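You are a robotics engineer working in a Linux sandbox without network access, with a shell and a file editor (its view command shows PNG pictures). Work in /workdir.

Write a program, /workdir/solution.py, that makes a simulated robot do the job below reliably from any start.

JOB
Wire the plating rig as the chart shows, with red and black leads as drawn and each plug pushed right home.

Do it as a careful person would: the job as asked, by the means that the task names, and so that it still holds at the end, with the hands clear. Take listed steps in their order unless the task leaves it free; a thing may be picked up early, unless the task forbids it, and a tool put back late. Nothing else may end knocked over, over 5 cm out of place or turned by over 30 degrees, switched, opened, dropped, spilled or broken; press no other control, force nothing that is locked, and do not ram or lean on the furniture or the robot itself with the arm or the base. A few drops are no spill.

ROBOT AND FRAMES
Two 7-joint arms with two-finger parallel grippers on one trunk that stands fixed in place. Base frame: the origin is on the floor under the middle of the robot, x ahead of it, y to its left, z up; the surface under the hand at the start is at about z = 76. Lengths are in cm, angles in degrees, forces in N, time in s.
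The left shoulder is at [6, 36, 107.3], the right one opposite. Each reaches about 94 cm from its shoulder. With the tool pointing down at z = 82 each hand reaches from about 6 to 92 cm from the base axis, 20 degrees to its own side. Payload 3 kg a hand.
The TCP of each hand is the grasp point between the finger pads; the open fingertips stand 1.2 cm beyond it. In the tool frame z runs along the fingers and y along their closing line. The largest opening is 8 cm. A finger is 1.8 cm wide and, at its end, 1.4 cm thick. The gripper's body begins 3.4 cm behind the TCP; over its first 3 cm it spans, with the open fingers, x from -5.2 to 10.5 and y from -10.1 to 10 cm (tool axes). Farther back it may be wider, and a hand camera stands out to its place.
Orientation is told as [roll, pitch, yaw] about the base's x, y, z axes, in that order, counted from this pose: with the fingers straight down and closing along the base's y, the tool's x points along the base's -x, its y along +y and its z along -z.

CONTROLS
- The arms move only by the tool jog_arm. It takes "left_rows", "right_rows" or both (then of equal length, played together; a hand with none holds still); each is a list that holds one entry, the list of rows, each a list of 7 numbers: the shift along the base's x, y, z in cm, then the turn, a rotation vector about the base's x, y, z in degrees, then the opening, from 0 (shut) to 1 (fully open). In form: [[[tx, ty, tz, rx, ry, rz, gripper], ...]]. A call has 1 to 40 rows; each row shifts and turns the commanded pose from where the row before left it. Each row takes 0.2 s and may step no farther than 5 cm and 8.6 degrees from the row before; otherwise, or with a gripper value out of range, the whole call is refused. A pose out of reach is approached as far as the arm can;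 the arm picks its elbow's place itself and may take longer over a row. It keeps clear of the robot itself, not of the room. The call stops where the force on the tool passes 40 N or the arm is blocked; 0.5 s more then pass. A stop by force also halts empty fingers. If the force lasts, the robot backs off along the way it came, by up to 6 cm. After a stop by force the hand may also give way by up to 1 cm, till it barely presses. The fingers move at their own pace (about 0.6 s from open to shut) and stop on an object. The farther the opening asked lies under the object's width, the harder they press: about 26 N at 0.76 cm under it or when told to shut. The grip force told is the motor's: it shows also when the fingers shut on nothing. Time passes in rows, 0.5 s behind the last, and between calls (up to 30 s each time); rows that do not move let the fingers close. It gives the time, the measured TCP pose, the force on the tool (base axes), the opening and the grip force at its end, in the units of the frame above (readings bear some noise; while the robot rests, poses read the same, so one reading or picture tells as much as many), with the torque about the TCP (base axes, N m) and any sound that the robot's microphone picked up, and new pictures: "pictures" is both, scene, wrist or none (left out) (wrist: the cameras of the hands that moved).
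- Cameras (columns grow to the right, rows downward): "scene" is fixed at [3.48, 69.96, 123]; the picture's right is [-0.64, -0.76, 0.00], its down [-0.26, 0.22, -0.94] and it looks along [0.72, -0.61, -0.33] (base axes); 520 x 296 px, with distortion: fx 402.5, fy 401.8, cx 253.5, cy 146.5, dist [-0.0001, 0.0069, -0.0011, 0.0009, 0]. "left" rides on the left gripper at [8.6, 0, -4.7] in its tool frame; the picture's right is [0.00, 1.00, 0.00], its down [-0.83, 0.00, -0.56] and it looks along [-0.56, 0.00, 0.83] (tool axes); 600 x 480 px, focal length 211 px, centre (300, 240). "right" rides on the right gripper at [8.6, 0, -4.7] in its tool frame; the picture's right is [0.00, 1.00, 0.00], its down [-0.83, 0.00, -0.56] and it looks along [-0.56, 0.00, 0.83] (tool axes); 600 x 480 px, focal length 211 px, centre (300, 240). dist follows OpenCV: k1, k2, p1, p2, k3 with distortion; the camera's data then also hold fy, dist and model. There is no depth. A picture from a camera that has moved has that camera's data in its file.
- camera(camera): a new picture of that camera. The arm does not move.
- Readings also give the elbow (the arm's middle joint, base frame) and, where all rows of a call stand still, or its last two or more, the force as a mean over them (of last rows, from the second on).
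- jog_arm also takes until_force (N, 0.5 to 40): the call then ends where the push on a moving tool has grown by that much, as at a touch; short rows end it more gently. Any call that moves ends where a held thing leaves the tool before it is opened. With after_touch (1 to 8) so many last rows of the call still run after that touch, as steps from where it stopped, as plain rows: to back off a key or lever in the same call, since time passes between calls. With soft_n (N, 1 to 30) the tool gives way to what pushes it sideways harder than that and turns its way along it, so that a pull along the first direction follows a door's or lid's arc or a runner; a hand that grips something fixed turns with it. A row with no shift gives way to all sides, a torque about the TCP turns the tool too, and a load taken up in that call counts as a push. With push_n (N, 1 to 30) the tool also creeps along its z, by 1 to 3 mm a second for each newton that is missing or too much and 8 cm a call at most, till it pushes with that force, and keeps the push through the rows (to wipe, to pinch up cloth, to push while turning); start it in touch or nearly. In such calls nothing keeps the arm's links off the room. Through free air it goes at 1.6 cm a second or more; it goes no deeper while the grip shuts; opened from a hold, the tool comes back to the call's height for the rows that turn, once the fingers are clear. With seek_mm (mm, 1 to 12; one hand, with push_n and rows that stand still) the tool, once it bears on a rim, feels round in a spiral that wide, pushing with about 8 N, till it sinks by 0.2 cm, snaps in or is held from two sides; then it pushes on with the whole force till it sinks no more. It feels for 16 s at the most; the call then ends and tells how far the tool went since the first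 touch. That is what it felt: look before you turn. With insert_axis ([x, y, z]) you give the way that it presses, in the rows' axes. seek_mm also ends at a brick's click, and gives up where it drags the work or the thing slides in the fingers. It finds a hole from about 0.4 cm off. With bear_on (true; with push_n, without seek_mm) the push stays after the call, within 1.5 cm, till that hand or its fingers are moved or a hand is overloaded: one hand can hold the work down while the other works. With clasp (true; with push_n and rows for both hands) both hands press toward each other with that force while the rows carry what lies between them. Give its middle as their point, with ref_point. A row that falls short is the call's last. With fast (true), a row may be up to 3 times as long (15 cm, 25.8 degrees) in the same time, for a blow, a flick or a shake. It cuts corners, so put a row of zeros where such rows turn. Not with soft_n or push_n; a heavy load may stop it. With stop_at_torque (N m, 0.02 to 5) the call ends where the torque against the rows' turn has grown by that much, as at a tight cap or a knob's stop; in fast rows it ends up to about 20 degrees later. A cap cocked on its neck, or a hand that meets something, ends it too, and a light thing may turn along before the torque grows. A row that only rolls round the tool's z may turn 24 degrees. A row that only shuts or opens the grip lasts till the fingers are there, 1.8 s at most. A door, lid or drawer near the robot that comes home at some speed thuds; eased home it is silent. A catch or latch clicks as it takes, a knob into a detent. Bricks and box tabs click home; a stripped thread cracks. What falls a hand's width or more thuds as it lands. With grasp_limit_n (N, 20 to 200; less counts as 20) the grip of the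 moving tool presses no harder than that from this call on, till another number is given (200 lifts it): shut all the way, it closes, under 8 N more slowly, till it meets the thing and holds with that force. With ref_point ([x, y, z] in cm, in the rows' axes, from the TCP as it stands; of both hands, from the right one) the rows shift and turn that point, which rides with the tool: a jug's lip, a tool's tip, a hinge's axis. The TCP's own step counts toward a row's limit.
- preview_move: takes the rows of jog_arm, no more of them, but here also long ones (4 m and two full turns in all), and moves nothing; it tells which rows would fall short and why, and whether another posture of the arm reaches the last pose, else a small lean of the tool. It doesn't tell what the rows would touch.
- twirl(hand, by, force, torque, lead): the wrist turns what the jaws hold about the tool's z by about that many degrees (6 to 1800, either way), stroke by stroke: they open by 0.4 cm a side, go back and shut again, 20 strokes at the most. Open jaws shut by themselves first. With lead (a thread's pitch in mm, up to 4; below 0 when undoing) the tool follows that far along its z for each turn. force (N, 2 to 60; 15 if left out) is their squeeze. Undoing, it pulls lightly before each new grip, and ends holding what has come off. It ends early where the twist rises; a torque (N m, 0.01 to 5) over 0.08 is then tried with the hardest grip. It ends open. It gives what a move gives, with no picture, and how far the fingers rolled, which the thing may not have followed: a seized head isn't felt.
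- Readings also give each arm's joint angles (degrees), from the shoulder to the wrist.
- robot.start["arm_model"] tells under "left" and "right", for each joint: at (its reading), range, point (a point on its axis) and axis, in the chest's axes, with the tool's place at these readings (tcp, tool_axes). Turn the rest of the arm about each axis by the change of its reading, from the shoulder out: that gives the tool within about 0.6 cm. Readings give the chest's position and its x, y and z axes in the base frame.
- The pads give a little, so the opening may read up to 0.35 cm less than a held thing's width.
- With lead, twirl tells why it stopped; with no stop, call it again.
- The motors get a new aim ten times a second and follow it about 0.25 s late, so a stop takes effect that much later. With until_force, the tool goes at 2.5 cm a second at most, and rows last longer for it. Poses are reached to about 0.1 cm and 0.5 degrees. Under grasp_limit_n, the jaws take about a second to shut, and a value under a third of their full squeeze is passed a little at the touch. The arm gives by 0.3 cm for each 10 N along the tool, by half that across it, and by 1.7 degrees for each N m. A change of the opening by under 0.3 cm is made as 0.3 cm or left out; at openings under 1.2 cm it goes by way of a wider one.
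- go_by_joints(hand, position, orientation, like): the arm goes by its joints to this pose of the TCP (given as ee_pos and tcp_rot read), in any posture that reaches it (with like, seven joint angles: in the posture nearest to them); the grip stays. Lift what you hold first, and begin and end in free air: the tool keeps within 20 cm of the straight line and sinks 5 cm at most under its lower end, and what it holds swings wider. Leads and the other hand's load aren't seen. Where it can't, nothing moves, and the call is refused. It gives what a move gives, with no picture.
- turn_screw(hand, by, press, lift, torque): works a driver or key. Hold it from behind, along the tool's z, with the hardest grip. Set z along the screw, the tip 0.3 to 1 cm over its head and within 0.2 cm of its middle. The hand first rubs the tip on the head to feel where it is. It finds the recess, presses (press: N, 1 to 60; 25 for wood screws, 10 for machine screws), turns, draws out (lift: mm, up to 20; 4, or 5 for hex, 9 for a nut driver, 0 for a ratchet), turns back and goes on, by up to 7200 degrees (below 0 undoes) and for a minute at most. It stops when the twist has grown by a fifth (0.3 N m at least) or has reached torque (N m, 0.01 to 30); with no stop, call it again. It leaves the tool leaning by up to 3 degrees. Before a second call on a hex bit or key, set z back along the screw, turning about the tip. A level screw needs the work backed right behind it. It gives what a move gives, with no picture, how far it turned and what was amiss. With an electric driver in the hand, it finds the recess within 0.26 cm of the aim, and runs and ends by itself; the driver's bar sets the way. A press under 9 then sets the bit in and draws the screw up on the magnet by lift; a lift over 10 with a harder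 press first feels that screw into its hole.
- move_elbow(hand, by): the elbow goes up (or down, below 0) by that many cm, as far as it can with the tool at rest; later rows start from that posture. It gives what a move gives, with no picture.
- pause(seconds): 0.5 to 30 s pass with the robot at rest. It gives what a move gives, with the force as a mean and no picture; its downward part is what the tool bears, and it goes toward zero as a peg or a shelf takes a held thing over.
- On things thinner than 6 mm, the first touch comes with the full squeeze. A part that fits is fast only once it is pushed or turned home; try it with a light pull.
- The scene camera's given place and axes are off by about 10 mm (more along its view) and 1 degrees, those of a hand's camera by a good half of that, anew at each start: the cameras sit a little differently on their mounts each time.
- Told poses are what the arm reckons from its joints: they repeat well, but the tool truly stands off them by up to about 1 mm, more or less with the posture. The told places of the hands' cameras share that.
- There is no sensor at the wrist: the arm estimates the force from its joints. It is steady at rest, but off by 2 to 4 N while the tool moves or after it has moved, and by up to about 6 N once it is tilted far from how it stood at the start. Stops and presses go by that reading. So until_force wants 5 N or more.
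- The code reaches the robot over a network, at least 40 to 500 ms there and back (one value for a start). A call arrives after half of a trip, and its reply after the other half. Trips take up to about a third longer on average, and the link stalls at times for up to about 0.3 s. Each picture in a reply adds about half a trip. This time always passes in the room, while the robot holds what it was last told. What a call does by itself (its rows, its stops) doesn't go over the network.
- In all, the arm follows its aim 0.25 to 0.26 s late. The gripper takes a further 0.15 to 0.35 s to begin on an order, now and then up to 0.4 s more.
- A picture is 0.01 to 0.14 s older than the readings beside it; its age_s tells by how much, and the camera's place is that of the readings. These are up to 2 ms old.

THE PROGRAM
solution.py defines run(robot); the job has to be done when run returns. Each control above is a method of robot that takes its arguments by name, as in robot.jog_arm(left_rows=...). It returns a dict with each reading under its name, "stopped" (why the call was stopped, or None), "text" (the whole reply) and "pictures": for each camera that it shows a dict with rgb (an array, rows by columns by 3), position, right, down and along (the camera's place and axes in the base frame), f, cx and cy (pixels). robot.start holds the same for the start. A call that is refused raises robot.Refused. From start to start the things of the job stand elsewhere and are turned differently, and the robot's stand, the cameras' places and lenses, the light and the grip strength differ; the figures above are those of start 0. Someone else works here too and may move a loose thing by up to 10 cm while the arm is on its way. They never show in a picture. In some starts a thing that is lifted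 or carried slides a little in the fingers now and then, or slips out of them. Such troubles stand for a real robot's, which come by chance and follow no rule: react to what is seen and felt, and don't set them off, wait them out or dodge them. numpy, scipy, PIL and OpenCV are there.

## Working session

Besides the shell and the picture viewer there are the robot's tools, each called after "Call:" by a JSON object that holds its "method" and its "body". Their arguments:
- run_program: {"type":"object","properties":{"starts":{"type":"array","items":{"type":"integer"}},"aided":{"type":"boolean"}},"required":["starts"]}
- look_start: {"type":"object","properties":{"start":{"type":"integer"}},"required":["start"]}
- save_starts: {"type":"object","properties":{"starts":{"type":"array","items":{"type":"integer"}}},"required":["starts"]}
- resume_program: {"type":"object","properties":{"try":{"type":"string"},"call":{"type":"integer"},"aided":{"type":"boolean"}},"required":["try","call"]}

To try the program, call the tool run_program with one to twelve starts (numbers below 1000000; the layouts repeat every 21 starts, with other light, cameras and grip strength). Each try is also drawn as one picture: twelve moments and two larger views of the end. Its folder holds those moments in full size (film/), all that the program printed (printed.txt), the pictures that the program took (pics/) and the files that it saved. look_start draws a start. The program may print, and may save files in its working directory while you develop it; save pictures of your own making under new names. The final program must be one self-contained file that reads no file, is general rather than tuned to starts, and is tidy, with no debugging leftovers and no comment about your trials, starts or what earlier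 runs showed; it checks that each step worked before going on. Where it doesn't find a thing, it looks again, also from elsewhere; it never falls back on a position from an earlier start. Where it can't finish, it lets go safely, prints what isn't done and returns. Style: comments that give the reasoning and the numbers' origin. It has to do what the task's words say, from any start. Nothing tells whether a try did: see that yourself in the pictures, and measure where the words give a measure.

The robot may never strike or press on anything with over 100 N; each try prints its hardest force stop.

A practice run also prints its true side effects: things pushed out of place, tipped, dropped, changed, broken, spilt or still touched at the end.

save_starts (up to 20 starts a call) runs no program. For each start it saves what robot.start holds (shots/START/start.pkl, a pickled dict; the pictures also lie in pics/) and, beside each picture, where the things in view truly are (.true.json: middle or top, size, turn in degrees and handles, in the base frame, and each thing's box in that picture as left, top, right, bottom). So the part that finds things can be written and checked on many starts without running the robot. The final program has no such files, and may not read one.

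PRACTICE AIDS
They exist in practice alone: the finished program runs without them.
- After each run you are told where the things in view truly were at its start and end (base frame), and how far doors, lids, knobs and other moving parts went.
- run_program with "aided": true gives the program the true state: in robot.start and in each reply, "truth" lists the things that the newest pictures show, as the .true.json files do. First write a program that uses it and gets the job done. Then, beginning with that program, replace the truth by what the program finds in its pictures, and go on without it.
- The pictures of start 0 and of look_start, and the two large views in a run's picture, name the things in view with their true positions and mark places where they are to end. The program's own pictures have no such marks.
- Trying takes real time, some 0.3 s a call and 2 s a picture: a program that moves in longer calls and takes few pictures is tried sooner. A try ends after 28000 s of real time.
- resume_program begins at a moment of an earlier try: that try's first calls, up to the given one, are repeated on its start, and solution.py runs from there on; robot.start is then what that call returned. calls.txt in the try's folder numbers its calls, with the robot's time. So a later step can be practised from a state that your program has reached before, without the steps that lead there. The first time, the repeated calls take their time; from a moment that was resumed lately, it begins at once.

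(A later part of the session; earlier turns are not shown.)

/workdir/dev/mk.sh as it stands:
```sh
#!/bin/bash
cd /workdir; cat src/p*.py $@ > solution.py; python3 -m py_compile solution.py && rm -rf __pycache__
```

```bash
cd /workdir && cat src/p4*.py; sed -n 1,330p src/p5*.py
```

```text
# --------------------------------------------------------------------------------------------
# Where a hand fits, and how it can hold a plug

FLY_Z = 12.5        # fingertips above everything on the rig
CARRY_Z = 8.8       # the hand's body above everything on the rig, and no higher
PICK_OPENING = 2.6  # 6 mm to spare on each side of a plug
PLUG_LEAN = 22.0    # the least lean at which the hand stays off the instruments at a socket


def fingertip_drop(lean):
    """How far the fingers' lowest corner lies under the TCP."""
    return 1.23 * np.cos(np.radians(lean)) + 0.87 * np.sin(np.radians(abs(lean)))


def hand_shape(opening):
    """Points that fill the hand, in the tool's axes."""
    half = opening / 2
    parts = [(-0.9, 0.9, half + 1.4, -1.0, 1.2), (-1.1, 1.1, half + 2.7, -3.4, -1.0),   # fingers
             (-2.5, 2.5, 10.1, -9.0, -3.4),                                             # body
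             (-5.2, -2.5, 2.5, -9.0, -4.3), (2.5, 10.5, 2.5, -9.0, -5.0)]     # bracket, camera
    return np.concatenate([
        np.stack(np.meshgrid(*[np.linspace(a, b, int((b - a) / 1.2) + 2) for a, b in
                               ((x0, x1), (-y, y), (z0, z1))]), -1).reshape(-1, 3)
        for x0, x1, y, z0, z1 in parts])


OPEN_HAND, SHUT_HAND = hand_shape(PICK_OPENING), hand_shape(0.0)


def fits(pose, filled, shape=OPEN_HAND, margin=0.5):
    """Whether the hand at a pose keeps off the rig and what sticks out of the `filled` sockets."""
    x, y, z = (shape @ tool_axes(*pose[3:]).T + pose[:3]).T
    # The plug, and its stiff cord, which is still 3 cm above the bench at 8.5 cm from the rig.
    plugs = [(front, SOCKETS[k, 1] - 0.7, SOCKETS[k, 1] + 0.7, top)
             for k in filled for front, top in ((-4.5, SOCKET_Z + 0.7), (-8.5, 3.2))]
    return not any(((x > front - margin) & (y > right - margin) & (y < left + margin)
                    & (z < top + margin)).any() for front, right, left, top in OBSTACLES + plugs)


def at_height(pose, z):
    return np.array([*pose[:2], z, *pose[3:]])


class Grip:
    """A way to hold a plug.

    Only a leaning grip with the pin away from the camera can plug it in.  An upright grip keeps
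    the fingertips above the height of a cord, so that it never pinches a neighbouring lead.
    With `skew` the hand comes down turned by that much, and the plug turns as the fingers shut.
    """

    def __init__(self, hand, lean=PLUG_LEAN, backwards=False, skew=0.0):
        self.hand, self.lean, self.backwards, self.skew = hand, lean, backwards, skew
        # For plugging, the pads take the body's rear half and so stay off the instrument's front.
        self.along = -1.1 if lean else -0.3
        # The TCP's height over the plug's axis.
        self.rise = fingertip_drop(lean) + (0.1 if lean else 2 * CORD_RADIUS + 0.06) - PLUG_RADIUS

    def pose(self, middle, yaw):
        """The hand's pose when the held plug is level at that place and yaw."""
        place = np.array(middle) + self.along * heading(yaw) + [0, 0, self.rise]
        return np.array([*place, wrap(yaw + 180 * self.backwards), self.lean])

    def taking_pose(self, middle, yaw):
        return self.pose([*middle[:2], PLUG_RADIUS], yaw) + [0, 0, 0, self.skew, 0]

    def socket_pose(self, socket, gap):
        """The hand's pose when the plug's body is `gap` short of a socket."""
        return self.pose(SOCKETS[socket] - [BODY_FRONT + gap, 0, 0], 0.0)

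    def reaches(self, pose, spare=0.5):
        return min(self.hand.reach_margin(pose),
                   self.hand.reach_margin(at_height(pose, FLY_Z))) > spare

    def serves(self, socket):
        return self.lean > 0 and self.reaches(self.socket_pose(socket, 0.0), 1.0)


def crowding(plug):
    """0 to 1: how much lies where the fingers have to come down and shut beside a plug."""
    asides = np.arange(1.0, PICK_OPENING / 2 + 1.55, 0.15)
    return plug.view.clutter(plug.middle, plug.yaw, np.linspace(-2.4, 0.6, 9),
                             np.r_[-asides, asides])


# --------------------------------------------------------------------------------------------
# The job

# The chart's five leads, as the sockets that they join; the right-hand one is plugged first.
CHART = [(9, 7), (8, 5), (6, 3), (4, 0), (2, 1)]
# The lanes, as where a lead's left plug is laid.  They leave room for a finger between them,
# and end in steps, so that no two plugs lie side by side.
LANES = [(-15.0, 86.0), (-11.2, 82.5), (-7.4, 79.0), (-3.6, 75.5)]
LEAD_SPAN = CORD_LENGTH - 2 * PLUG_TAIL     # between the plugs' middles of a straight lead
TOW_Z = 34.5            # held this high, a lead touches the bench with its far pin's tip alone
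HOIST_Z = 40.5          # and held this high, it hangs 2 cm clear of the bench
# How a towed lead is lowered, as (cm still to go, height): its far plug is drawn on all the way.
TOW_DESCENT = [(28.0, TOW_Z), (21.0, 31.5), (15.0, 27.5), (9.5, 22.5), (4.5, 15.5), (1.5, CARRY_Z)]
WORK_X = -11.2          # the nearest to the rig that the hand fits at any yaw, with 6 mm to spare
SNAG_FORCE = 13.0       # above the force reading's drift, and under the pull that drags the rig
HOME_GAP = 0.17         # over the cameras' 1.2 mm error, well under where the socket's spring bites
# Three ways to hold a camera over a socket, each with stances for less and less reach.
SOCKET_STANCES = [[(x, 7.4, 13, 60, 0) for x in (-2, -4.5, -7)],
                  [(x, 0, 14, 0, 0) for x in (1, -1, -4, -6)],
                  [(x, -7.4, 13, -60, 0) for x in (-2, -4.5, -7, -9)]]
BENCH_HEIGHT = 76.0     # as told; only where the search begins


class Job:
    def __init__(self, robot):
        self.robot, self.frame = robot, Frame()
        self.left, self.right = self.hands = [Hand(robot, side, self.frame)
                                              for side in ("left", "right")]
        self.filled = set()     # sockets that were seen to hold a plug
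        self.snapped = set()    # those of them in which it was heard to snap home
        self.misses = []        # places where a try at a plug has failed
        self.raked = []         # (a plug's place, the y at which its cord was hooked)
        self.laid = None        # where the plug in work was just laid down
        self.used_lanes = []    # lanes that hold a lead
        self.uncrossings = 0    # tries at taking one lead off another
        self.labels = None      # set once the cameras are calibrated

    # ---- Getting about and looking

    def rise(self, hand):
        """Lift an empty hand above the rig.  A plugged-in cord that hangs on it is shed first."""
        low = hand.pose
        if low[2] > FLY_Z - 0.5:
            return
        for opening in (FULL_OPENING, 0.0, FULL_OPENING / 2):
            if not hand.move(at_height(low, FLY_Z), touch=SNAG_FORCE if self.filled else None):
                return
            hand.move(at_height(low, max(low[2], 2.0)), step=2.0)
            hand.grip(opening)
        raise Trouble(f"a cord hangs on the {hand.side} hand")

    def park(self, hand):
        """Lift a hand and take it out to its own side, away from the bench."""
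        self.rise(hand)
        rest = np.array([*self.frame.from_base(np.array([48.0, 52.0 * hand.sign, 108.0])), 0, 0])
        if np.linalg.norm(hand.pose[:3] - rest[:3]) > 3:
            hand.move(at_height(hand.pose, max(hand.pose[2], FLY_Z + 3)), rest)
        if hand.twisted:
            hand.untwist()

    def fly(self, hand, pose, opening=PICK_OPENING):
        """Take an empty hand to a pose by a way above the rig, with the other one parked."""
        self.park(self.right if hand is self.left else self.left)
        if hand.twisted:
            self.park(hand)
        self.rise(hand)
        way = [at_height(pose, FLY_Z)] if pose[2] < FLY_Z - 0.5 else []
        hand.move(*way, pose, opening=opening)

    def look_from(self, y, *stances):
        """A picture from the first stance near y that the nearer hand, or else the other, reaches.

        A stance is a left hand's pose with its y counted from there; the right hand mirrors it.
        """
        for hand in sorted(self.hands, key=lambda hand: abs(hand.pose[1] - y) + hand.pose[2]):
            for stance in stances:
                pose = np.array(stance) * [1, hand.sign, 1, hand.sign, 1] + [0, y, 0, 0, 0]
                if hand.reach_margin(pose) > 1.0:
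                    self.fly(hand, pose)
                    picture = hand.look()
                    if not self.labels.follow(picture):
                        self.locate_rig_again()
                        raise Trouble("the rig was not where it had been")
                    return picture
        raise Trouble("no hand reaches the place to look from")

    def survey(self, y, attempt=0):
        """The bench for 30 cm on both sides of y; later attempts look from elsewhere."""
        y += (0, 7, -7)[attempt % 3]
        z = (22.0, 27.0)[attempt // 3 % 2]
        picture = self.look_from(y, (-7, 0, z, 0, 0), (-10, 0, z, 0, 0), (-13, 0, z, 0, 5))
        return BenchView(picture, ((BENCH_EDGE - 1, 9), (y - 40, y + 40)), 0.125)

    def loose_plugs(self, views):
        """The plugs in these views, each from the one that shows it best."""
        plugs = [plug for view in views for plug in view.plugs(self.filled)]
        plugs.sort(key=lambda plug: abs(plug.middle[1] - plug.view.eye[1]) / 50 - plug.score)
        return [plug for i, plug in enumerate(plugs) if not any(
            other.view is not plug.view and other.colour == plug.colour
            and np.linalg.norm(other.middle - plug.middle) < 1.5 for other in plugs[:i])]

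    def missed(self, plug):
        """How many tries have failed where this plug lies."""
        return sum(np.linalg.norm(place - plug.middle) < 2.5 for place in self.misses)

    def trouble_with(self, plug):
        """A rating of how hard a plug will be to take, in cm of detour that it is worth.

        Lifting a lead from under another one throws that about, so it is the last resort.
        """
        return (2 * crowding(plug) + 25 * plug.view.covered(plug) + 30 * max(1.05 - plug.score, 0)
                + 5 * self.missed(plug))

    # ---- Setting up

    def locate_rig(self):
        """Find the rig in the first pictures, or else from other places; returns the pictures."""
        pictures = [Picture(hand, self.robot.start["pictures"][hand.side]) for hand in self.hands]
        # Where to look next, as the left hand's (x, y, z, lean) in the base frame.
        for elsewhere in [(58, 18, 104, 0), (52, 30, 112, 10), (60, 26, 100, 5), None]:
            found = find_rig(pictures, BENCH_HEIGHT)
            if found:
                self.frame.place(*found)
                for search in (4.0, 2.0, 1.0):
                    sightings = [(picture, find_sockets(picture, search)) for picture in pictures]
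                    if sum(len(sockets) for _, sockets in sightings) < 4:
                        break
                    adjust(self.frame, self.hands, sightings)
                else:
                    return pictures
            if elsewhere:
                x, y, z, lean = elsewhere
                self.frame.place(np.zeros(3), 0.0)
                for hand in self.hands:
                    hand.mount = np.zeros(7)
                    hand.move([x, y * hand.sign, z, 0, lean])
                pictures = [hand.look() for hand in self.hands]
        raise Trouble("the rig is not to be seen")

    def locate_rig_again(self):
        """Find a rig that has been moved.  Its sockets may be full, so go by the lettering."""
        pictures = []
        for hand in self.hands:
            self.fly(hand, np.array([-18.0, 14.0 * hand.sign, 27.0, 0, 0]))
            pictures.append(hand.look())
        found = find_rig(pictures, self.frame.origin[2])
        if found:
            self.frame.place(*found)
            for picture in 3 * pictures:
                self.labels.follow(picture)

    def calibrate(self):
        """Fix the rig and the cameras' seats from views at different heights, yaws and leans."""
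        pictures = self.locate_rig()
        sightings = [(picture, find_sockets(picture, 1.0)) for picture in pictures]
        for hand in (self.right, self.left):
            for x, y, z, yaw, lean in [(-10, 18, 22, 0, -10), (-11, 10, 14, 40, 0),
                                       (-9, 14, 9, 0, 20), (-10, 18, 15, -40, 0)]:
                self.fly(hand, np.array([x, y * hand.sign, z, yaw * hand.sign, lean]))
                pictures.append(hand.look())
                sightings.append((pictures[-1], find_sockets(pictures[-1], 2.0)))
                adjust(self.frame, self.hands, sightings)
        sightings = [(picture, find_sockets(picture, 0.6)) for picture in pictures]
        miss = adjust(self.frame, self.hands, sightings)
        count = sum(len(sockets) for _, sockets in sightings)
        if count < 20 or miss > 1.0:
            raise Trouble("the cameras do not agree on where the sockets are")
        self.labels = Labels(pictures[2:])
        for hand in (self.right, self.left):
            self.feel_bench(hand)

    def feel_bench(self, hand):
        """The cameras give the bench's height to 2 mm; a grasp needs it to 1 mm."""
        for x, y in ((-12, 44), (-6, 48), (-16, 50)):
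            pose = np.array([x, y * hand.sign, fingertip_drop(PLUG_LEAN), 0, PLUG_LEAN])
            self.fly(hand, pose + [0, 0, 1.8, 0, 0])
            touched = (hand.move(pose + [0, 0, 0.5, 0, 0], step=0.25, touch=6)
                       or hand.move(pose - [0, 0, 0.7, 0, 0], step=0.08, touch=6))
            error = hand.pose[2] - pose[2]
            self.rise(hand)
            if touched and abs(error) < 0.33:
                hand.height_error = error
                return

    # ---- Handling one plug

    def grips(self, middle, yaw):
        """The grips by which a plug lying there can be taken, the best for plugging in first."""
        found = []
        for lean, backwards in ((PLUG_LEAN, False), (0.0, False), (0.0, True)):
            for skew in (0.0, -15.0, 15.0):
                grips = [Grip(hand, lean, backwards, skew) for hand in self.hands]
                pose = grips[0].taking_pose(middle, yaw)
                grips = [grip for grip in grips if grip.reaches(pose)]
                if grips and fits(pose, self.filled):
                    found += sorted(grips, key=lambda grip: -grip.hand.reach_margin(pose))
        return found

    def lower(self, hand, pose):
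        """Go gently down to a pose; returns how far above it something is in the way."""
        hand.move(pose + [0, 0, 1.6, 0, 0], step=2.5)
        hand.move(pose, step=0.25, touch=6)
        return hand.pose[2] - pose[2]

    def look_closer(self, grip, plug):
        """The hand's pose for a grip, from a new picture taken right above it."""
        self.fly(grip.hand, at_height(grip.taking_pose(plug.middle, plug.yaw), FLY_Z))
        view = BenchView(grip.hand.look(), [(c - 8, c + 8) for c in plug.middle[:2]], 0.08)
        for seen in view.plugs(self.filled):
            apart = seen.middle - plug.middle
            if (seen.colour == plug.colour and abs(wrap(seen.yaw - plug.yaw)) < 25
                    and np.linalg.norm(apart) < 1.5 and abs(apart @ heading(plug.yaw + 90)) < 0.9):
                pose = grip.taking_pose(seen.middle, seen.yaw)
                if not fits(pose, self.filled, margin=0.2):
                    raise Trouble(f"the {plug} lies too near the rig")
                return seen, pose
        raise Trouble(f"the {plug} is no longer there")

    def take(self, grip, plug):
        """Grasp a plug and lift it."""
        hand = grip.hand
        self.misses.append(plug.middle)
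        for onward in (-0.9, 1.8, -0.9):
            plug, pose = self.look_closer(grip, plug)
            hand.move(at_height(pose, CARRY_Z))
            if self.lower(hand, pose) < 0.2:
                break
            # A finger stands on a neighbouring lead.  Opening under light pressure rolls it aside,
            # and an upright grip may as well go for the rear or the front of the plug's body.
            hand.shift(z=-0.12)
            hand.grip(PICK_OPENING + 3.0)
            hand.shift(z=2.0)
            if not grip.lean:
                grip.along += onward
        else:
            raise Trouble(f"there is no room for the fingers beside the {plug}")
        width = hand.grip(0.0)
        # The pads give by 1 to 2 mm.  A cord that is caught along with the plug adds 2 mm.
        if not 1.0 < width < 1.28:
            hand.grip(PICK_OPENING)
            raise Trouble(f"the fingers shut to {width} cm on the {plug}")
        self.misses.pop()
        grip.rise = hand.pose[2] - PLUG_RADIUS
        self.carry(hand, at_height(hand.pose, CARRY_Z), step=2.0)

    def carry(self, hand, *poses, step=3.0):
        """Move a held plug, and check that it is still there and that its lead comes along."""
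        caught = hand.move(*poses, step=step, turn=6.0, touch=SNAG_FORCE if self.filled else None)
        if hand.width < 0.8:
            raise Trouble("the plug slipped out of the fingers")
        if caught:
            raise Trouble("the lead is caught on something")

    def draw_to(self, grip, goal):
        """Carry a plug to above a pose.

        A lead that is pulled to the right comes out along its own line, so that it brushes no
        neighbour.  Its plug is turned only at the very end: the stiff cord bows out behind a
        turned plug, and would push the free end off the bench if that went on along the way.
        """
        hand, goal = grip.hand, at_height(goal, CARRY_Z)
        x, y, _, yaw, lean = hand.pose
        way = []
        if y > goal[1] + 4 and wrap(yaw + 180 * grip.backwards) < 0:
            if y > goal[1] + 24:
                way.append([x, goal[1] + 22, CARRY_Z, yaw, lean])
            way.append([goal[0], goal[1] + 2, CARRY_Z, yaw, lean])
        self.carry(hand, *[pose for pose in way if hand.reach_margin(pose) > 0.5], goal)

    def put_down(self, hand, pose):
        self.carry(hand, pose + [0, 0, 1.5, 0, 0], step=2.5)
        hand.move(pose + [0, 0, 0.15, 0, 0], step=0.3, touch=6)
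        hand.grip(PICK_OPENING)
        self.rise(hand)

    def move_plug(self, plug, place, yaw):
        """Lay a plug down at a place close by, if a hand gets at both."""
        for grip in sorted(self.grips(plug.middle, plug.yaw), key=lambda grip: grip.lean):
            pose = grip.pose(place, yaw)
            if grip.reaches(pose) and fits(pose, self.filled):
                self.take(grip, plug)
                self.carry(grip.hand, at_height(pose, CARRY_Z))
                self.put_down(grip.hand, pose)
                return

    def ways_to_rake(self, plug):
        """Yields (cost, hand, pose, pull) for hooking the shut fingertips behind a plug's cord."""
        tried = [y for place, y in self.raked if np.linalg.norm(place - plug.middle) < 0.7]
        for back, point in enumerate(plug.view.cord(plug, 24)):
            if point[0] < WORK_X - 1.5:
                continue
            # The last of these sets the fingertips on top of the cord, for want of room behind it.
            for behind, drawback in ((2.0, 0.0), (1.6, 0.4), (1.25, 0.75), (0.3, 15.0)):
                tips = point + [behind, 0, 0]
                clutter = plug.view.clutter(tips, 90.0, np.linspace(-1.5, 1.5, 9),
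                                            np.linspace(-0.95, 0.95, 11))
                cost = (10 * clutter + 0.4 * abs(back - 1) + drawback
                        + 8 * sum(abs(y - tips[1]) < 1.5 for y in tried))
                # The cord is taken just clear of the rig; under 2.5 cm it springs back.
                pull = max(point[0] - (WORK_X - 1.0), 2.5) + behind - 1.1
                for lean in (10.0, 20.0, 28.0):
                    # The fingertips' middle lies 1.2 cm beyond the TCP.
                    pose = np.array([tips[0] - 1.2 * np.sin(np.radians(lean)), tips[1],
                                     fingertip_drop(lean) + 0.12, 0, lean])
                    hands = [hand for hand in self.hands if hand.reach_margin(pose) > 0.5]
                    if hands and fits(pose, self.filled, SHUT_HAND, 0.25):
                        hand = max(hands, key=lambda hand: hand.reach_margin(pose)
                                   - 0.5 * abs(hand.pose[1] - pose[1]))
                        yield cost + lean / 30, hand, pose, min(pull, pose[0] - WORK_X + 2.5)

    def rake(self, plug):
        """Draw a plug away from the rig by its cord.  The next look tells how far it has come."""
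        best = min(self.ways_to_rake(plug), key=lambda way: way[0], default=None)
        self.misses.append(plug.middle)
        if best is None or plug.middle[0] < WORK_X - 2:
            raise Trouble(f"the hand does not get at the {plug}")
        _, hand, pose, pull = best
        self.raked.append((plug.middle, pose[1]))
        self.fly(hand, at_height(pose, FLY_Z), opening=0.0)
        self.lower(hand, pose)
        hand.shift(x=-pull, step=0.5, touch=10)
        hand.shift(x=0.5, z=1.0)
        self.rise(hand)
        self.misses.pop()

    def recover(self, trouble):
        """Report a trouble, set down whatever is held, and lift both hands."""
        print("trouble:", trouble)
```

```bash
cd /workdir && sed -n 330,700p src/p5*.py; sed -n 1,45p runs/050_start7446/trace.txt | cut -c1-330
```

```text
        print("trouble:", trouble)
        self.laid = None
        for hand in self.hands:
            try:
                if hand.opening == 0 and hand.width > 0.8:
                    # A lead that is caught goes slack as it is lowered, so go down where possible.
                    pose = at_height(hand.pose, fingertip_drop(hand.pose[4]) + 0.3)
                    while pose[0] > WORK_X and not fits(pose, self.filled, margin=0.2):
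                        pose[0] -= 0.5
                    self.carry(hand, at_height(pose, np.clip(hand.pose[2], 3.0, CARRY_Z)), step=1.5)
                    self.put_down(hand, pose)
            except Trouble as further:
                print("trouble:", further)
            try:
                if hand.pose[2] < FLY_Z - 0.5 and hand.width > 0.3:
                    hand.grip(max(hand.opening, PICK_OPENING))
                self.rise(hand)
            except Trouble as further:
                print("trouble:", further)

    # ---- Clearing the strip in front of the rig

    def ways_to_lane(self, plug, lane):
        """The (grip, end pose) pairs by which the left hand can lay a left plug in a lane."""
        ways = []
        for grip in self.grips(plug.middle, plug.yaw):
            if grip.hand is self.left and not grip.lean:
                # Tilting the fingers outward gains 7 cm of reach; the plug then drops by 7 mm.
                tilts = np.array([[0, 0, 0, 0, 0], [0, 0, 0.7, 0, -20 if grip.backwards else 20]])
                ends = (grip.pose([lane[0], y, PLUG_RADIUS], 90.0) + tilt
                        for y in np.arange(lane[1], 63.0, -1.0) for tilt in tilts)
                end = next((end for end in ends if grip.reaches(end)), None)
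                if end is not None:
                    ways.append((grip, end))
        return ways

    def overhangs(self, hand, colour):
        """Whether the lead that hangs from a hand reaches to the bench's edge."""
        y = hand.pose[1]
        view = BenchView(hand.look(), ((BENCH_EDGE - 1, -8), (y - 28, y + 4)), 0.125)
        return view.at_edge(colour) > 0.7      # stains reach about half way to black

    def tow(self, hand, plug, end):
        """Peel the held lead off the bench and draw it to above a pose, its far tip trailing.

        A plug that slides flat on the bench hooks into other plugs and takes their leads along,
        and one that hangs free swings.  Tilted up on its tip it does neither.
        """
        x, y, _ = plug.view.cord(plug, 30)[-1]
        top = np.array([np.clip(x, -13, -6), y + 12, TOW_Z, end[3], 0])
        entry = np.array([max(end[0], -13), top[1] + 8, *top[2:]])
        for pose in (top, entry):
            while hand.reach_margin(pose) < 1 and pose[1] < 40:
                pose[1] += 1
        self.carry(hand, at_height(0.7 * hand.pose + 0.3 * top, 25.0), top, step=2.5)
        self.carry(hand, entry, step=1.0)
        self.robot.pause(seconds=2.0)
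        for _ in range(3):
            if not self.overhangs(hand, plug.colour):
                break
            # Let go like this, the lead would slide off the bench.  Lift its far plug back on.
            high = np.array([-8.0, entry[1], HOIST_Z, *entry[3:]])
            while hand.reach_margin(high) < 1 and high[0] > -13:
                high[0] -= 1
            self.carry(hand, at_height(hand.pose, HOIST_Z), high, step=0.4)
            self.robot.pause(seconds=5.0)
            self.carry(hand, at_height(high, TOW_Z), step=0.4)
        way = [np.array([end[0], end[1] - to_go, z, end[3],
                         end[4] * (1 - to_go / TOW_DESCENT[0][0])]) for to_go, z in TOW_DESCENT]
        self.carry(hand, *way, step=1.2)

    def stow(self, heads, view):
        """Take one of the leads with these left plugs a step toward a lane that `view` shows free.

        Blacks fill the lanes from the bench's edge and reds from the back, so a lead that strays
        onto its neighbour is mostly the one that is fetched first.
        """
        taken = {lane: (lane in self.used_lanes) + view.clutter(
            [lane[0], 55], 90.0, np.linspace(-8, 8, 17), np.linspace(-1.5, 1.5, 21))
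            for lane in LANES}
        lanes = [lane for lane in LANES if taken[lane] < 0.8] or [min(LANES, key=taken.get)]

        def lane_for(plug):
            return min(lanes) if plug.colour == "black" else max(lanes)

        # First the lead that lies farthest from the rig or on top, and that needs no raking.
        plug = min(heads, key=lambda plug: plug.middle[0] + self.trouble_with(plug)
                   - 0.5 * plug.view.slant(plug)
                   + (0 if self.ways_to_lane(plug, lane_for(plug)) else 3))
        upper = next((other for other in heads if lies_across(other, plug)), None)
        if upper and self.uncrossings < 3:
            self.uncross(upper)
            return
        lane = lane_for(plug)
        ways = self.ways_to_lane(plug, lane)
        if not ways:
            self.rake(plug)
            return
        grip, end = max(ways, key=lambda way: (not way[0].skew, way[0].backwards))
        self.take(grip, plug)
        self.tow(self.left, plug, end)
        self.put_down(self.left, end)
        self.used_lanes.append(lane)
        self.straighten(plug.colour, np.array([lane[0], end[1] - LEAD_SPAN, PLUG_RADIUS]))

    def uncross(self, head):
        """Lay the lead with this left plug straight, by moving its far plug toward the rig.

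        Left across the far end of another lead, it would be hooked by that one's plug and swept
        off the bench; raked as it lies, it would slide over the edge as a whole.
        """
        self.uncrossings += 1
        tail = head.view.cord(head, round(CORD_LENGTH))[-1]
        plugs = [plug for plug in self.survey(tail[1], self.uncrossings - 1).plugs(self.filled)
                 if plug.colour == head.colour and plug.yaw < 0
                 and np.linalg.norm(plug.at(PLUG_TAIL) - tail) < 5]
        if plugs:
            self.move_plug(min(plugs, key=lambda plug: plug.middle[0]),
                           np.array([WORK_X, head.middle[1] - LEAD_SPAN, PLUG_RADIUS]), -90.0)

    def straighten(self, colour, place):
        """Put the right-hand plug of a lead just stowed in its place, if it has strayed."""
        plugs = [plug for plug in self.survey(40).plugs(self.filled)
                 if plug.colour == colour and plug.yaw < 0]
        plug = min(plugs, key=lambda plug: abs(plug.middle[1] - place[1] - 0.5), default=None)
        if plug and abs(plug.middle[1] - place[1]) <= 6 and abs(plug.middle[0] - place[0]) >= 1.2:
            self.move_plug(plug, place, -90.0)

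    # ---- Making the connections

    def begin_lead(self, attempt):
        """One step toward the next connection: stow a lead that is in the way, or fetch one."""
        # The two connections on the right may be made in either order.
        sockets = [right for right, _ in CHART if right not in self.filled]
        wanted = {SOCKET_COLOURS[k]: k
                  for k in (sockets[:2] if len(sockets) == len(CHART) else sockets[:1])}
        if self.laid is not None:
            plugs = [plug for plug in self.survey(self.laid[1]).plugs(self.filled)
                     if np.linalg.norm(plug.middle[:2] - self.laid) < 12]
        else:
            views = [self.survey(y, attempt) for y in (45.0, 14.0)]
            plugs = self.loose_plugs(views)
            heads = [plug for plug in plugs if plug.middle[1] < 60 and left_hand(plug)]
            if attempt < 9 and (len(heads) > 1 or any(plug.colour not in wanted for plug in heads)):
                self.stow(heads, views[0])
                return
            if heads or not self.filled:
                plugs = self.loose_plugs(views + [self.survey(-12.0, attempt)])
        plugs = [plug for plug in plugs
                 if plug.colour in wanted and (attempt >= 3 or not left_hand(plug))]
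        if not plugs:
            self.laid = None
            raise Trouble(f"no loose {' or '.join(wanted)} lead is to be seen")
        # A lead in front of the rig goes first; of those in the lanes, the one nearest the middle.
        plug = min(plugs, key=lambda plug: self.trouble_with(plug) + 2 * crowding(plug)
                   + 20 * left_hand(plug) + min(plug.middle[1], 24)
                   + 0.3 * abs(plug.middle[0] - WORK_X))
        self.used_lanes = [lane for lane in self.used_lanes
                           if plug.middle[1] < 24 or abs(lane[0] - plug.middle[0]) > 1.9]
        self.bring(plug, wanted[plug.colour], None)

    def far_end(self, socket, attempt):
        """The loose plug of the lead that is plugged into a socket."""
        colour = SOCKET_COLOURS[socket]
        last = all(self.filled & set(pair) for pair in CHART if SOCKET_COLOURS[pair[0]] == colour)
        for offset in (18.0, -12.0):
            view = self.survey(SOCKETS[socket, 1] + offset, attempt)
            plugs = [plug for plug in view.plugs(self.filled) if plug.colour == colour
                     and np.linalg.norm(plug.middle - SOCKETS[socket]) < CORD_LENGTH + 8]
            plug = view.other_end(socket, plugs)
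            # With no other lead of its colour left, the cord need not be followed all the way.
            if plug or (last and plugs and plugs[0].score > 1.0):
                return plug or plugs[0]
        raise Trouble(f"the other end of the lead in {SOCKET_NAMES[socket]} is not to be seen")

    def resting_place(self, grip, socket, anchor, keep_off):
        """Where to lay the held plug so that one of the hands can take it on to its socket.

        That is clear of the finished cords and the places to `keep_off`, and so that the lead lies
        nearly straight: a loose lead is pulled up to its socket, and one that hangs on an `anchor`
        socket away from that.
        """
        if anchor is None:
            side, ys = -1, SOCKETS[socket, 1] + np.arange(6, 42, 2)
        else:
            side, ys = 1, SOCKETS[anchor, 1] + np.array([30, 28, 32, 26, 24, 22])
        middles = [np.array([WORK_X, y, PLUG_RADIUS]) for y in ys]
        middles.sort(key=lambda middle:
                     2 * any(np.linalg.norm(middle - place) < 4 for place in keep_off)
                     + any(abs(middle[1] - SOCKETS[k, 1]) < 5 for k in self.filled))
        # The cord's spring may turn the plug a little when it is let go.
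        for turns in ((0, -8, 12), (0,)):
            for middle in middles:
                for yaw in (75.0, 60.0, 90.0):
                    pose = grip.pose(middle, side * yaw)
                    if grip.reaches(pose) and fits(pose, self.filled) and all(
                            any(other.serves(socket) for other in self.grips(middle, side * turned))
                            for turned in np.minimum(yaw + np.array(turns), 95)):
                        return pose
        return None

    def lay_down(self, grip, place):
        self.draw_to(grip, place)
        self.put_down(grip.hand, place)
        self.laid = place[:2]

    def push_home(self, grip, socket, beyond=0.4):
        """Push the held plug, whose pin is in the socket, toward a place `beyond` home, and let go.

        The socket's spring gives way at 20 to 24 N, 5 mm before the bottom.  A plug that is held
        askew binds there, and a harder push would only shove the rig; let go, it lines itself up.
        """
        hand = grip.hand
        if not hand.snapped:
            hand.thrust(grip.socket_pose(socket, -beyond)[0])
        hand.grip(PICK_OPENING)
        hand.move(hand.pose + [-1, 0, 3, 0, 0], at_height(hand.pose - [2, 0, 0, 0, 0], FLY_Z),
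                  step=2.0)
        if hand.snapped:
            self.snapped.add(socket)

    def insert(self, grip, socket):
        """Bring the held plug's pin into a socket; returns whether it went in."""
        hand = grip.hand
        before, home = grip.socket_pose(socket, PIN_LENGTH + 0.8), grip.socket_pose(socket, 0.0)
        self.draw_to(grip, before - [0.5, 0, 0, 0, 0])
        self.carry(hand, before, step=1.5)
        self.carry(hand, before)
        hand.snapped = False
        hand.move(home, step=0.25, touch=7)
        if home[0] - hand.pose[0] > PIN_LENGTH - 0.6 and hand.width > 0.8:
            hand.seek(5, 9)
        if home[0] - hand.pose[0] > PIN_LENGTH - 0.6 or hand.width < 0.8:
            self.carry(hand, before - [0.5, 0, 0, 0, 0], step=1.0)
            return False
        self.filled.add(socket)
        self.push_home(grip, socket)
        return True

    def gap(self, socket):
        """Look down on a socket: how far its plug stands out from home, or None for no plug.

        The hand's shadow can hide a black plug's outline, and a push may have shifted the rig.
        So it takes two looks from different sides to tell that a plug is not home.
        """
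        seen = []
        for stances in SOCKET_STANCES + SOCKET_STANCES[:1]:
            gap = gap_at(self.look_from(SOCKETS[socket, 1], *stances), socket)
            if gap is not None and -HOME_GAP < gap < PIN_LENGTH - 0.2:
                if gap < HOME_GAP or any(abs(gap - other) < 0.2 for other in seen):
                    return gap
                seen.append(gap)
        return min(seen, default=None)

    def check(self, socket):
        """Whether a socket holds a plug right home; one that stands out is pushed again."""
        for pushes, beyond in enumerate((0.4, 0.55, 0.7, 0.7, None)):
            gap = self.gap(socket)
            if gap is None:
                self.filled.discard(socket)
                self.snapped.discard(socket)
                return False
            # A plug that looks home but was not heard to snap gets one more push, to be sure.
            if gap < HOME_GAP and (pushes or socket in self.snapped):
                return True
            if beyond is None:
                return False
            grip = max((Grip(hand) for hand in self.hands),
                       key=lambda grip: grip.hand.reach_margin(grip.socket_pose(socket, 0)))
            pose = grip.socket_pose(socket, gap)
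            self.fly(grip.hand, at_height(pose, FLY_Z))
            if self.lower(grip.hand, pose) > 0.3 or grip.hand.grip(0.0) < 0.8:
                print(f"trouble: the plug in {SOCKET_NAMES[socket]} could not be taken again")
                grip.hand.grip(PICK_OPENING)
                continue
            grip.hand.snapped = False
            self.push_home(grip, socket, beyond)

    def bring(self, plug, socket, anchor):
        """Take a plug one step toward its socket: rake it, lay it down better, or plug it in."""
        grips = self.grips(plug.middle, plug.yaw)
        fresh = self.laid is not None and np.linalg.norm(self.laid - plug.middle[:2]) < 4
        self.laid = None
        if not fresh and (crowding(plug) > 0.6 or self.missed(plug)):
            grips.sort(key=lambda grip: grip.lean)
        else:
            grips.sort(key=lambda grip: not grip.serves(socket))
        keep_off = [other.middle for other in plug.view.plugs(self.filled)
                    if np.linalg.norm(other.middle - plug.middle) > 0.5]
        if fresh:       # laying it down in the same place again would be of no use
            keep_off.append(plug.middle)
        for grip in grips:
            place = self.resting_place(grip, socket, anchor, keep_off)
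            if grip.serves(socket):
                self.take(grip, plug)
                if self.insert(grip, socket):
                    if self.check(socket):
                        print(f"a {plug.colour} plug is home in {SOCKET_NAMES[socket]}")
                    return
                print("trouble: the pin did not find", SOCKET_NAMES[socket])
                if place is None:
                    raise Trouble("there is no good place to lay the plug down")
                self.carry(grip.hand, at_height(grip.hand.pose, CARRY_Z))
            elif place is None:
                continue
            else:
                self.take(grip, plug)
            self.lay_down(grip, place)
            return
        if grips:
            self.misses.append(plug.middle)
            raise Trouble(f"no hand can take the {plug} to {SOCKET_NAMES[socket]}")
        self.rake(plug)

    def wire(self):
        """Make the connections that are missing, one step after each look at the bench."""
        failures, steps = 0, 0
        while len(self.filled) < len(SOCKETS) and steps < (16 if self.filled else 32):
            before = len(self.filled)
            begun = [pair for pair in CHART if len(self.filled & set(pair)) == 1]
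            try:
                if begun:
                    anchor, socket = sorted(begun[0], key=lambda socket: socket not in self.filled)
                    self.bring(self.far_end(anchor, failures), socket, anchor)
                else:
                    self.begin_lead(failures)
            except Trouble as trouble:
                failures += 1
                self.recover(trouble)
            steps += 1
            if len(self.filled) > before:
                failures, steps, self.misses = 0, 0, []

    def inspect(self):
        """Look at every plug again; returns the sockets that hold none right home."""
        good = set()
        for socket in sorted(self.filled):
            try:
                if self.check(socket):
                    good.add(socket)
            except Trouble as trouble:
                self.recover(trouble)
        return sorted(set(range(len(SOCKETS))) - good)


def run(robot):
    job, wanting = Job(robot), range(len(SOCKETS))
    try:
        try:
            job.calibrate()
        except Trouble as trouble:
            job.recover(trouble)
            job.calibrate()
        for _ in range(3):
            job.wire()
            wanting = job.inspect()
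            if not wanting:
                break
    except Trouble as trouble:
        job.recover(trouble)
    for hand in job.hands:
        try:
            job.park(hand)
        except Trouble as trouble:
            job.recover(trouble)
    if wanting:
        print("not done: no plug is right home in", ", ".join(SOCKET_NAMES[k] for k in wanting))
    else:
        print("done: all five leads are plugged in as the chart shows")
left n7 {} -> [-30.2, 48.79, 31.35, 0.09, -0.0] w7.99 F[0.1, 1.6, 0.4] t4.1   J[-8, -18, -12, 136, -4, 61, -17]
right n5 {} -> [-10.02, -18.01, 22.0, 0.09, -10.0] w2.63 F[-1.8, -1.2, -0.8] t6.2   J[16, 30, 3, 87, 2, 72, 17]
look right #0
right n6 {} -> [-10.98, -10.1, 14.07, -40.2, -0.1] w2.63 F[-1.6, -1.5, 0.2] t8.1   J[28, 34, -3, 95, 3, 51, 64]
look right #1
right n7 {} -> [-9.0, -13.88, 8.98, 0.32, 20.0] w2.63 F[-0.5, -1.5, 0.8] t10.4   J[26, 35, -4, 109, -16, 18, 36]
look right #2
right n1 {} -> [-9.01, -13.88, 12.61, 0.24, 20.0] w2.63 F[1.2, -0.8, -0.6] t11.5   J[25, 31, -3, 110, -15, 22, 35]
right n6 {} -> [-9.93, -18.0, 14.94, 40.24, 0.2] w2.63 F[-0.2, -0.1, -0.1] t13.2   J[6, 31, 14, 100, -9, 50, -16]
look right #3
right n12 {} -> [-31.07, -55.06, 31.68, -0.25, -0.3] w2.63 F[-1.4, -0.4, 0.7] t17.1   J[-16, -17, -4, 136, -2, 62, -19]
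left n9 {} -> [-10.01, 17.95, 21.98, -0.15, -9.8] w2.59 F[0.6, 1.0, 0.2] t19.6   J[9, 27, 4, 92, 0, 71, 13]
look left #4
left n6 {} -> [-11.06, 10.22, 14.02, 40.21, -0.4] w2.59 F[0.4, 1.3, 1.1] t22.3   J[21, 30, -1, 102, 2, 48, 59]
look left #5
left n7 {} -> [-9.01, 14.01, 9.02, 0.04, 20.2] w2.59 F[0.7, 1.3, 0.0] t24.6   J[19, 32, -3, 114, -17, 14, 32]
look left #6
left n1 {} -> [-8.92, 13.95, 12.46, -0.41, 20.3] w2.59 F[1.5, 1.5, 0.3] t25.7   J[17, 28, -1, 115, -16, 18, 30]
left n6 {} -> [-10.03, 18.01, 15.0, -40.21, -0.1] w2.59 F[0.9, 1.3, 0.4] t27.4   J[-1, 28, 15, 105, -10, 48, -20]
look left #7
left n11 {} -> [-30.97, 48.96, 31.86, 0.4, 0.3] w2.59 F[0.4, 0.2, -0.5] t30.6   J[-21, -17, 0, 136, 0, 61, -21]
right n10 {} -> [-12.09, -44.01, 3.26, -0.3, 22.3] w2.63 F[1.3, -1.7, 0.1] t33.9   J[-7, 34, 3, 126, 5, -3, -10]
right n6 {'until_force': 6} -> [-11.98, -44.04, 1.93, 0.2, 21.8] w2.63 F[0.2, -0.6, 0.5] t35.7   J[-8, 36, 4, 125, 4, -3, -10]
right n15 {'until_force': 6} -> [-12.0, -44.07, 1.39, 0.2, 21.8] w2.63 F[-0.2, -0.5, 0.6] t38.1 stopped in row 10 (right hand): F passed its limit at 40 N (the readings ar  J[-8, 37, 4, 125, 4, -4, -10]
right n3 {} -> [-12.05, -44.03, 12.38, 0.2, 21.7] w2.63 F[-0.7, -3.3, -0.2] t39.3   J[-7, 21, 3, 129, 4, 8, -9]
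right n8 {} -> [-31.09, -55.09, 31.92, -0.3, 0.5] w2.63 F[-1.6, -2.3, -1.0] t41.5   J[-17, -18, -4, 136, -1, 61, -20]
left n10 {} -> [-11.92, 43.97, 3.28, 0.1, 21.7] w2.59 F[1.0, 1.8, 0.4] t44.1   J[-16, 35, 7, 124, 10, 0, -21]
left n6 {'until_force': 6} -> [-11.91, 44.08, 1.94, -0.3, 21.9] w2.59 F[0.5, 0.1, -0.2] t45.8   J[-17, 37, 8, 123, 10, -2, -22]
left n15 {'until_force': 6} -> [-12.11, 43.99, 1.32, -0.2, 22.4] w2.59 F[-0.4, 1.1, 0.9] t48.9 stopped in row 12 (left hand): F changed by as much as was asked; the comma  J[-18, 38, 8, 123, 10, -3, -22]
left n3 {} -> [-12.09, 43.97, 12.49, -0.2, 22.4] w2.59 F[1.2, 0.7, -0.7] t50.0   J[-17, 22, 7, 128, 10, 8, -20]
left n3 {} -> [-6.95, 45.04, 22.01, -0.1, -0.1] w2.59 F[1.7, 1.7, 0.2] t51.4   J[-10, 26, 0, 96, 0, 58, -10]
look left #8
left n7 {} -> [-7.03, 13.99, 21.93, 0.38, -0.1] w2.59 F[1.1, 1.5, 1.0] t53.5   J[11, 29, 6, 91, -4, 60, 19]
look left #9
## plugs: r(-4.9,12.7) 86 s1.53 c1.00 L, r(-10.3,15.2) 86 s1.51 c1.00 U L, r(-17.1,20.2) 92 s1.55 c0.00 L, b(-8.1,22.7) 90 s1.52 c0.00 L, b(-11.4,26.4) 88 s1.49 c0.01 L, b(-13.6,-13.8) -96 s1.04 c1.00
## taking r(-17.1,20.2) 92 s1.55 c0.00 left lean 0 back 1 skew 0
left n12 {} -> [-17.2, 19.97, 12.57, -88.14, -0.2] w2.59 F[0.8, 1.2, 1.5] t59.5   J[-6, 21, 19, 122, -11, 39, -68]
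look left #10
left n1 {} -> [-17.12, 19.7, 8.81, -87.94, 0.4] w2.59 F[0.5, 0.4, 1.1] t60.5   J[-5, 25, 18, 122, -13, 34, -66]
left n3 {} -> [-17.14, 19.77, 3.28, -87.84, -0.1] w2.59 F[0.6, 0.4, 1.4] t61.7   J[-2, 32, 15, 121, -17, 29, -63]
left n7 {'until_force': 6} -> [-17.16, 19.69, 1.76, -87.94, -0.1] w2.59 F[0.2, 0.8, 0.9] t63.7   J[-2, 34, 14, 120, -17, 27, -62]
left n3 {} -> [-17.15, 19.69, 1.76, -87.94, -0.2] w1.15 F[0.2, 1.7, 0.7] t65.3  ['inhand -0.68 0.04 -1.17'] J[-2, 34, 14, 120, -17, 28, -62]
left n4 {} -> [-17.17, 19.66, 8.76, -87.94, -0.1] w1.15 F[1.0, 1.9, -0.1] t66.7  ['inhand -0.71 0.06 -1.17'] J[-4, 25, 18, 122, -13, 34, -65]
## towing to [ -3.6  75.2   2.4 -90.  -20. ]
left n14 {} -> [-12.98, -0.63, 34.49, -90.14, -0.2] w1.15 F[0.5, 1.5, -0.3] t70.2  ['inhand -0.69 -0.01 -1.20'] J[10, 26, 26, 80, -12, 76, -54]
```

```bash
cd /workdir && dev/mk.sh && cp solution.py final_v7.py && cp -r src src_v9 && wc -l solution.py && grep -n "truth\|open(\|pickle\|import " solution.py; python3 -m pyflakes solution.py 2>&1 | head
```

```text
1502 solution.py
21:import cv2
22:import numpy as np
23:from scipy.optimize import least_squares
24:from scipy.spatial.transform import Rotation
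python3.13: No module named pyflakes
```

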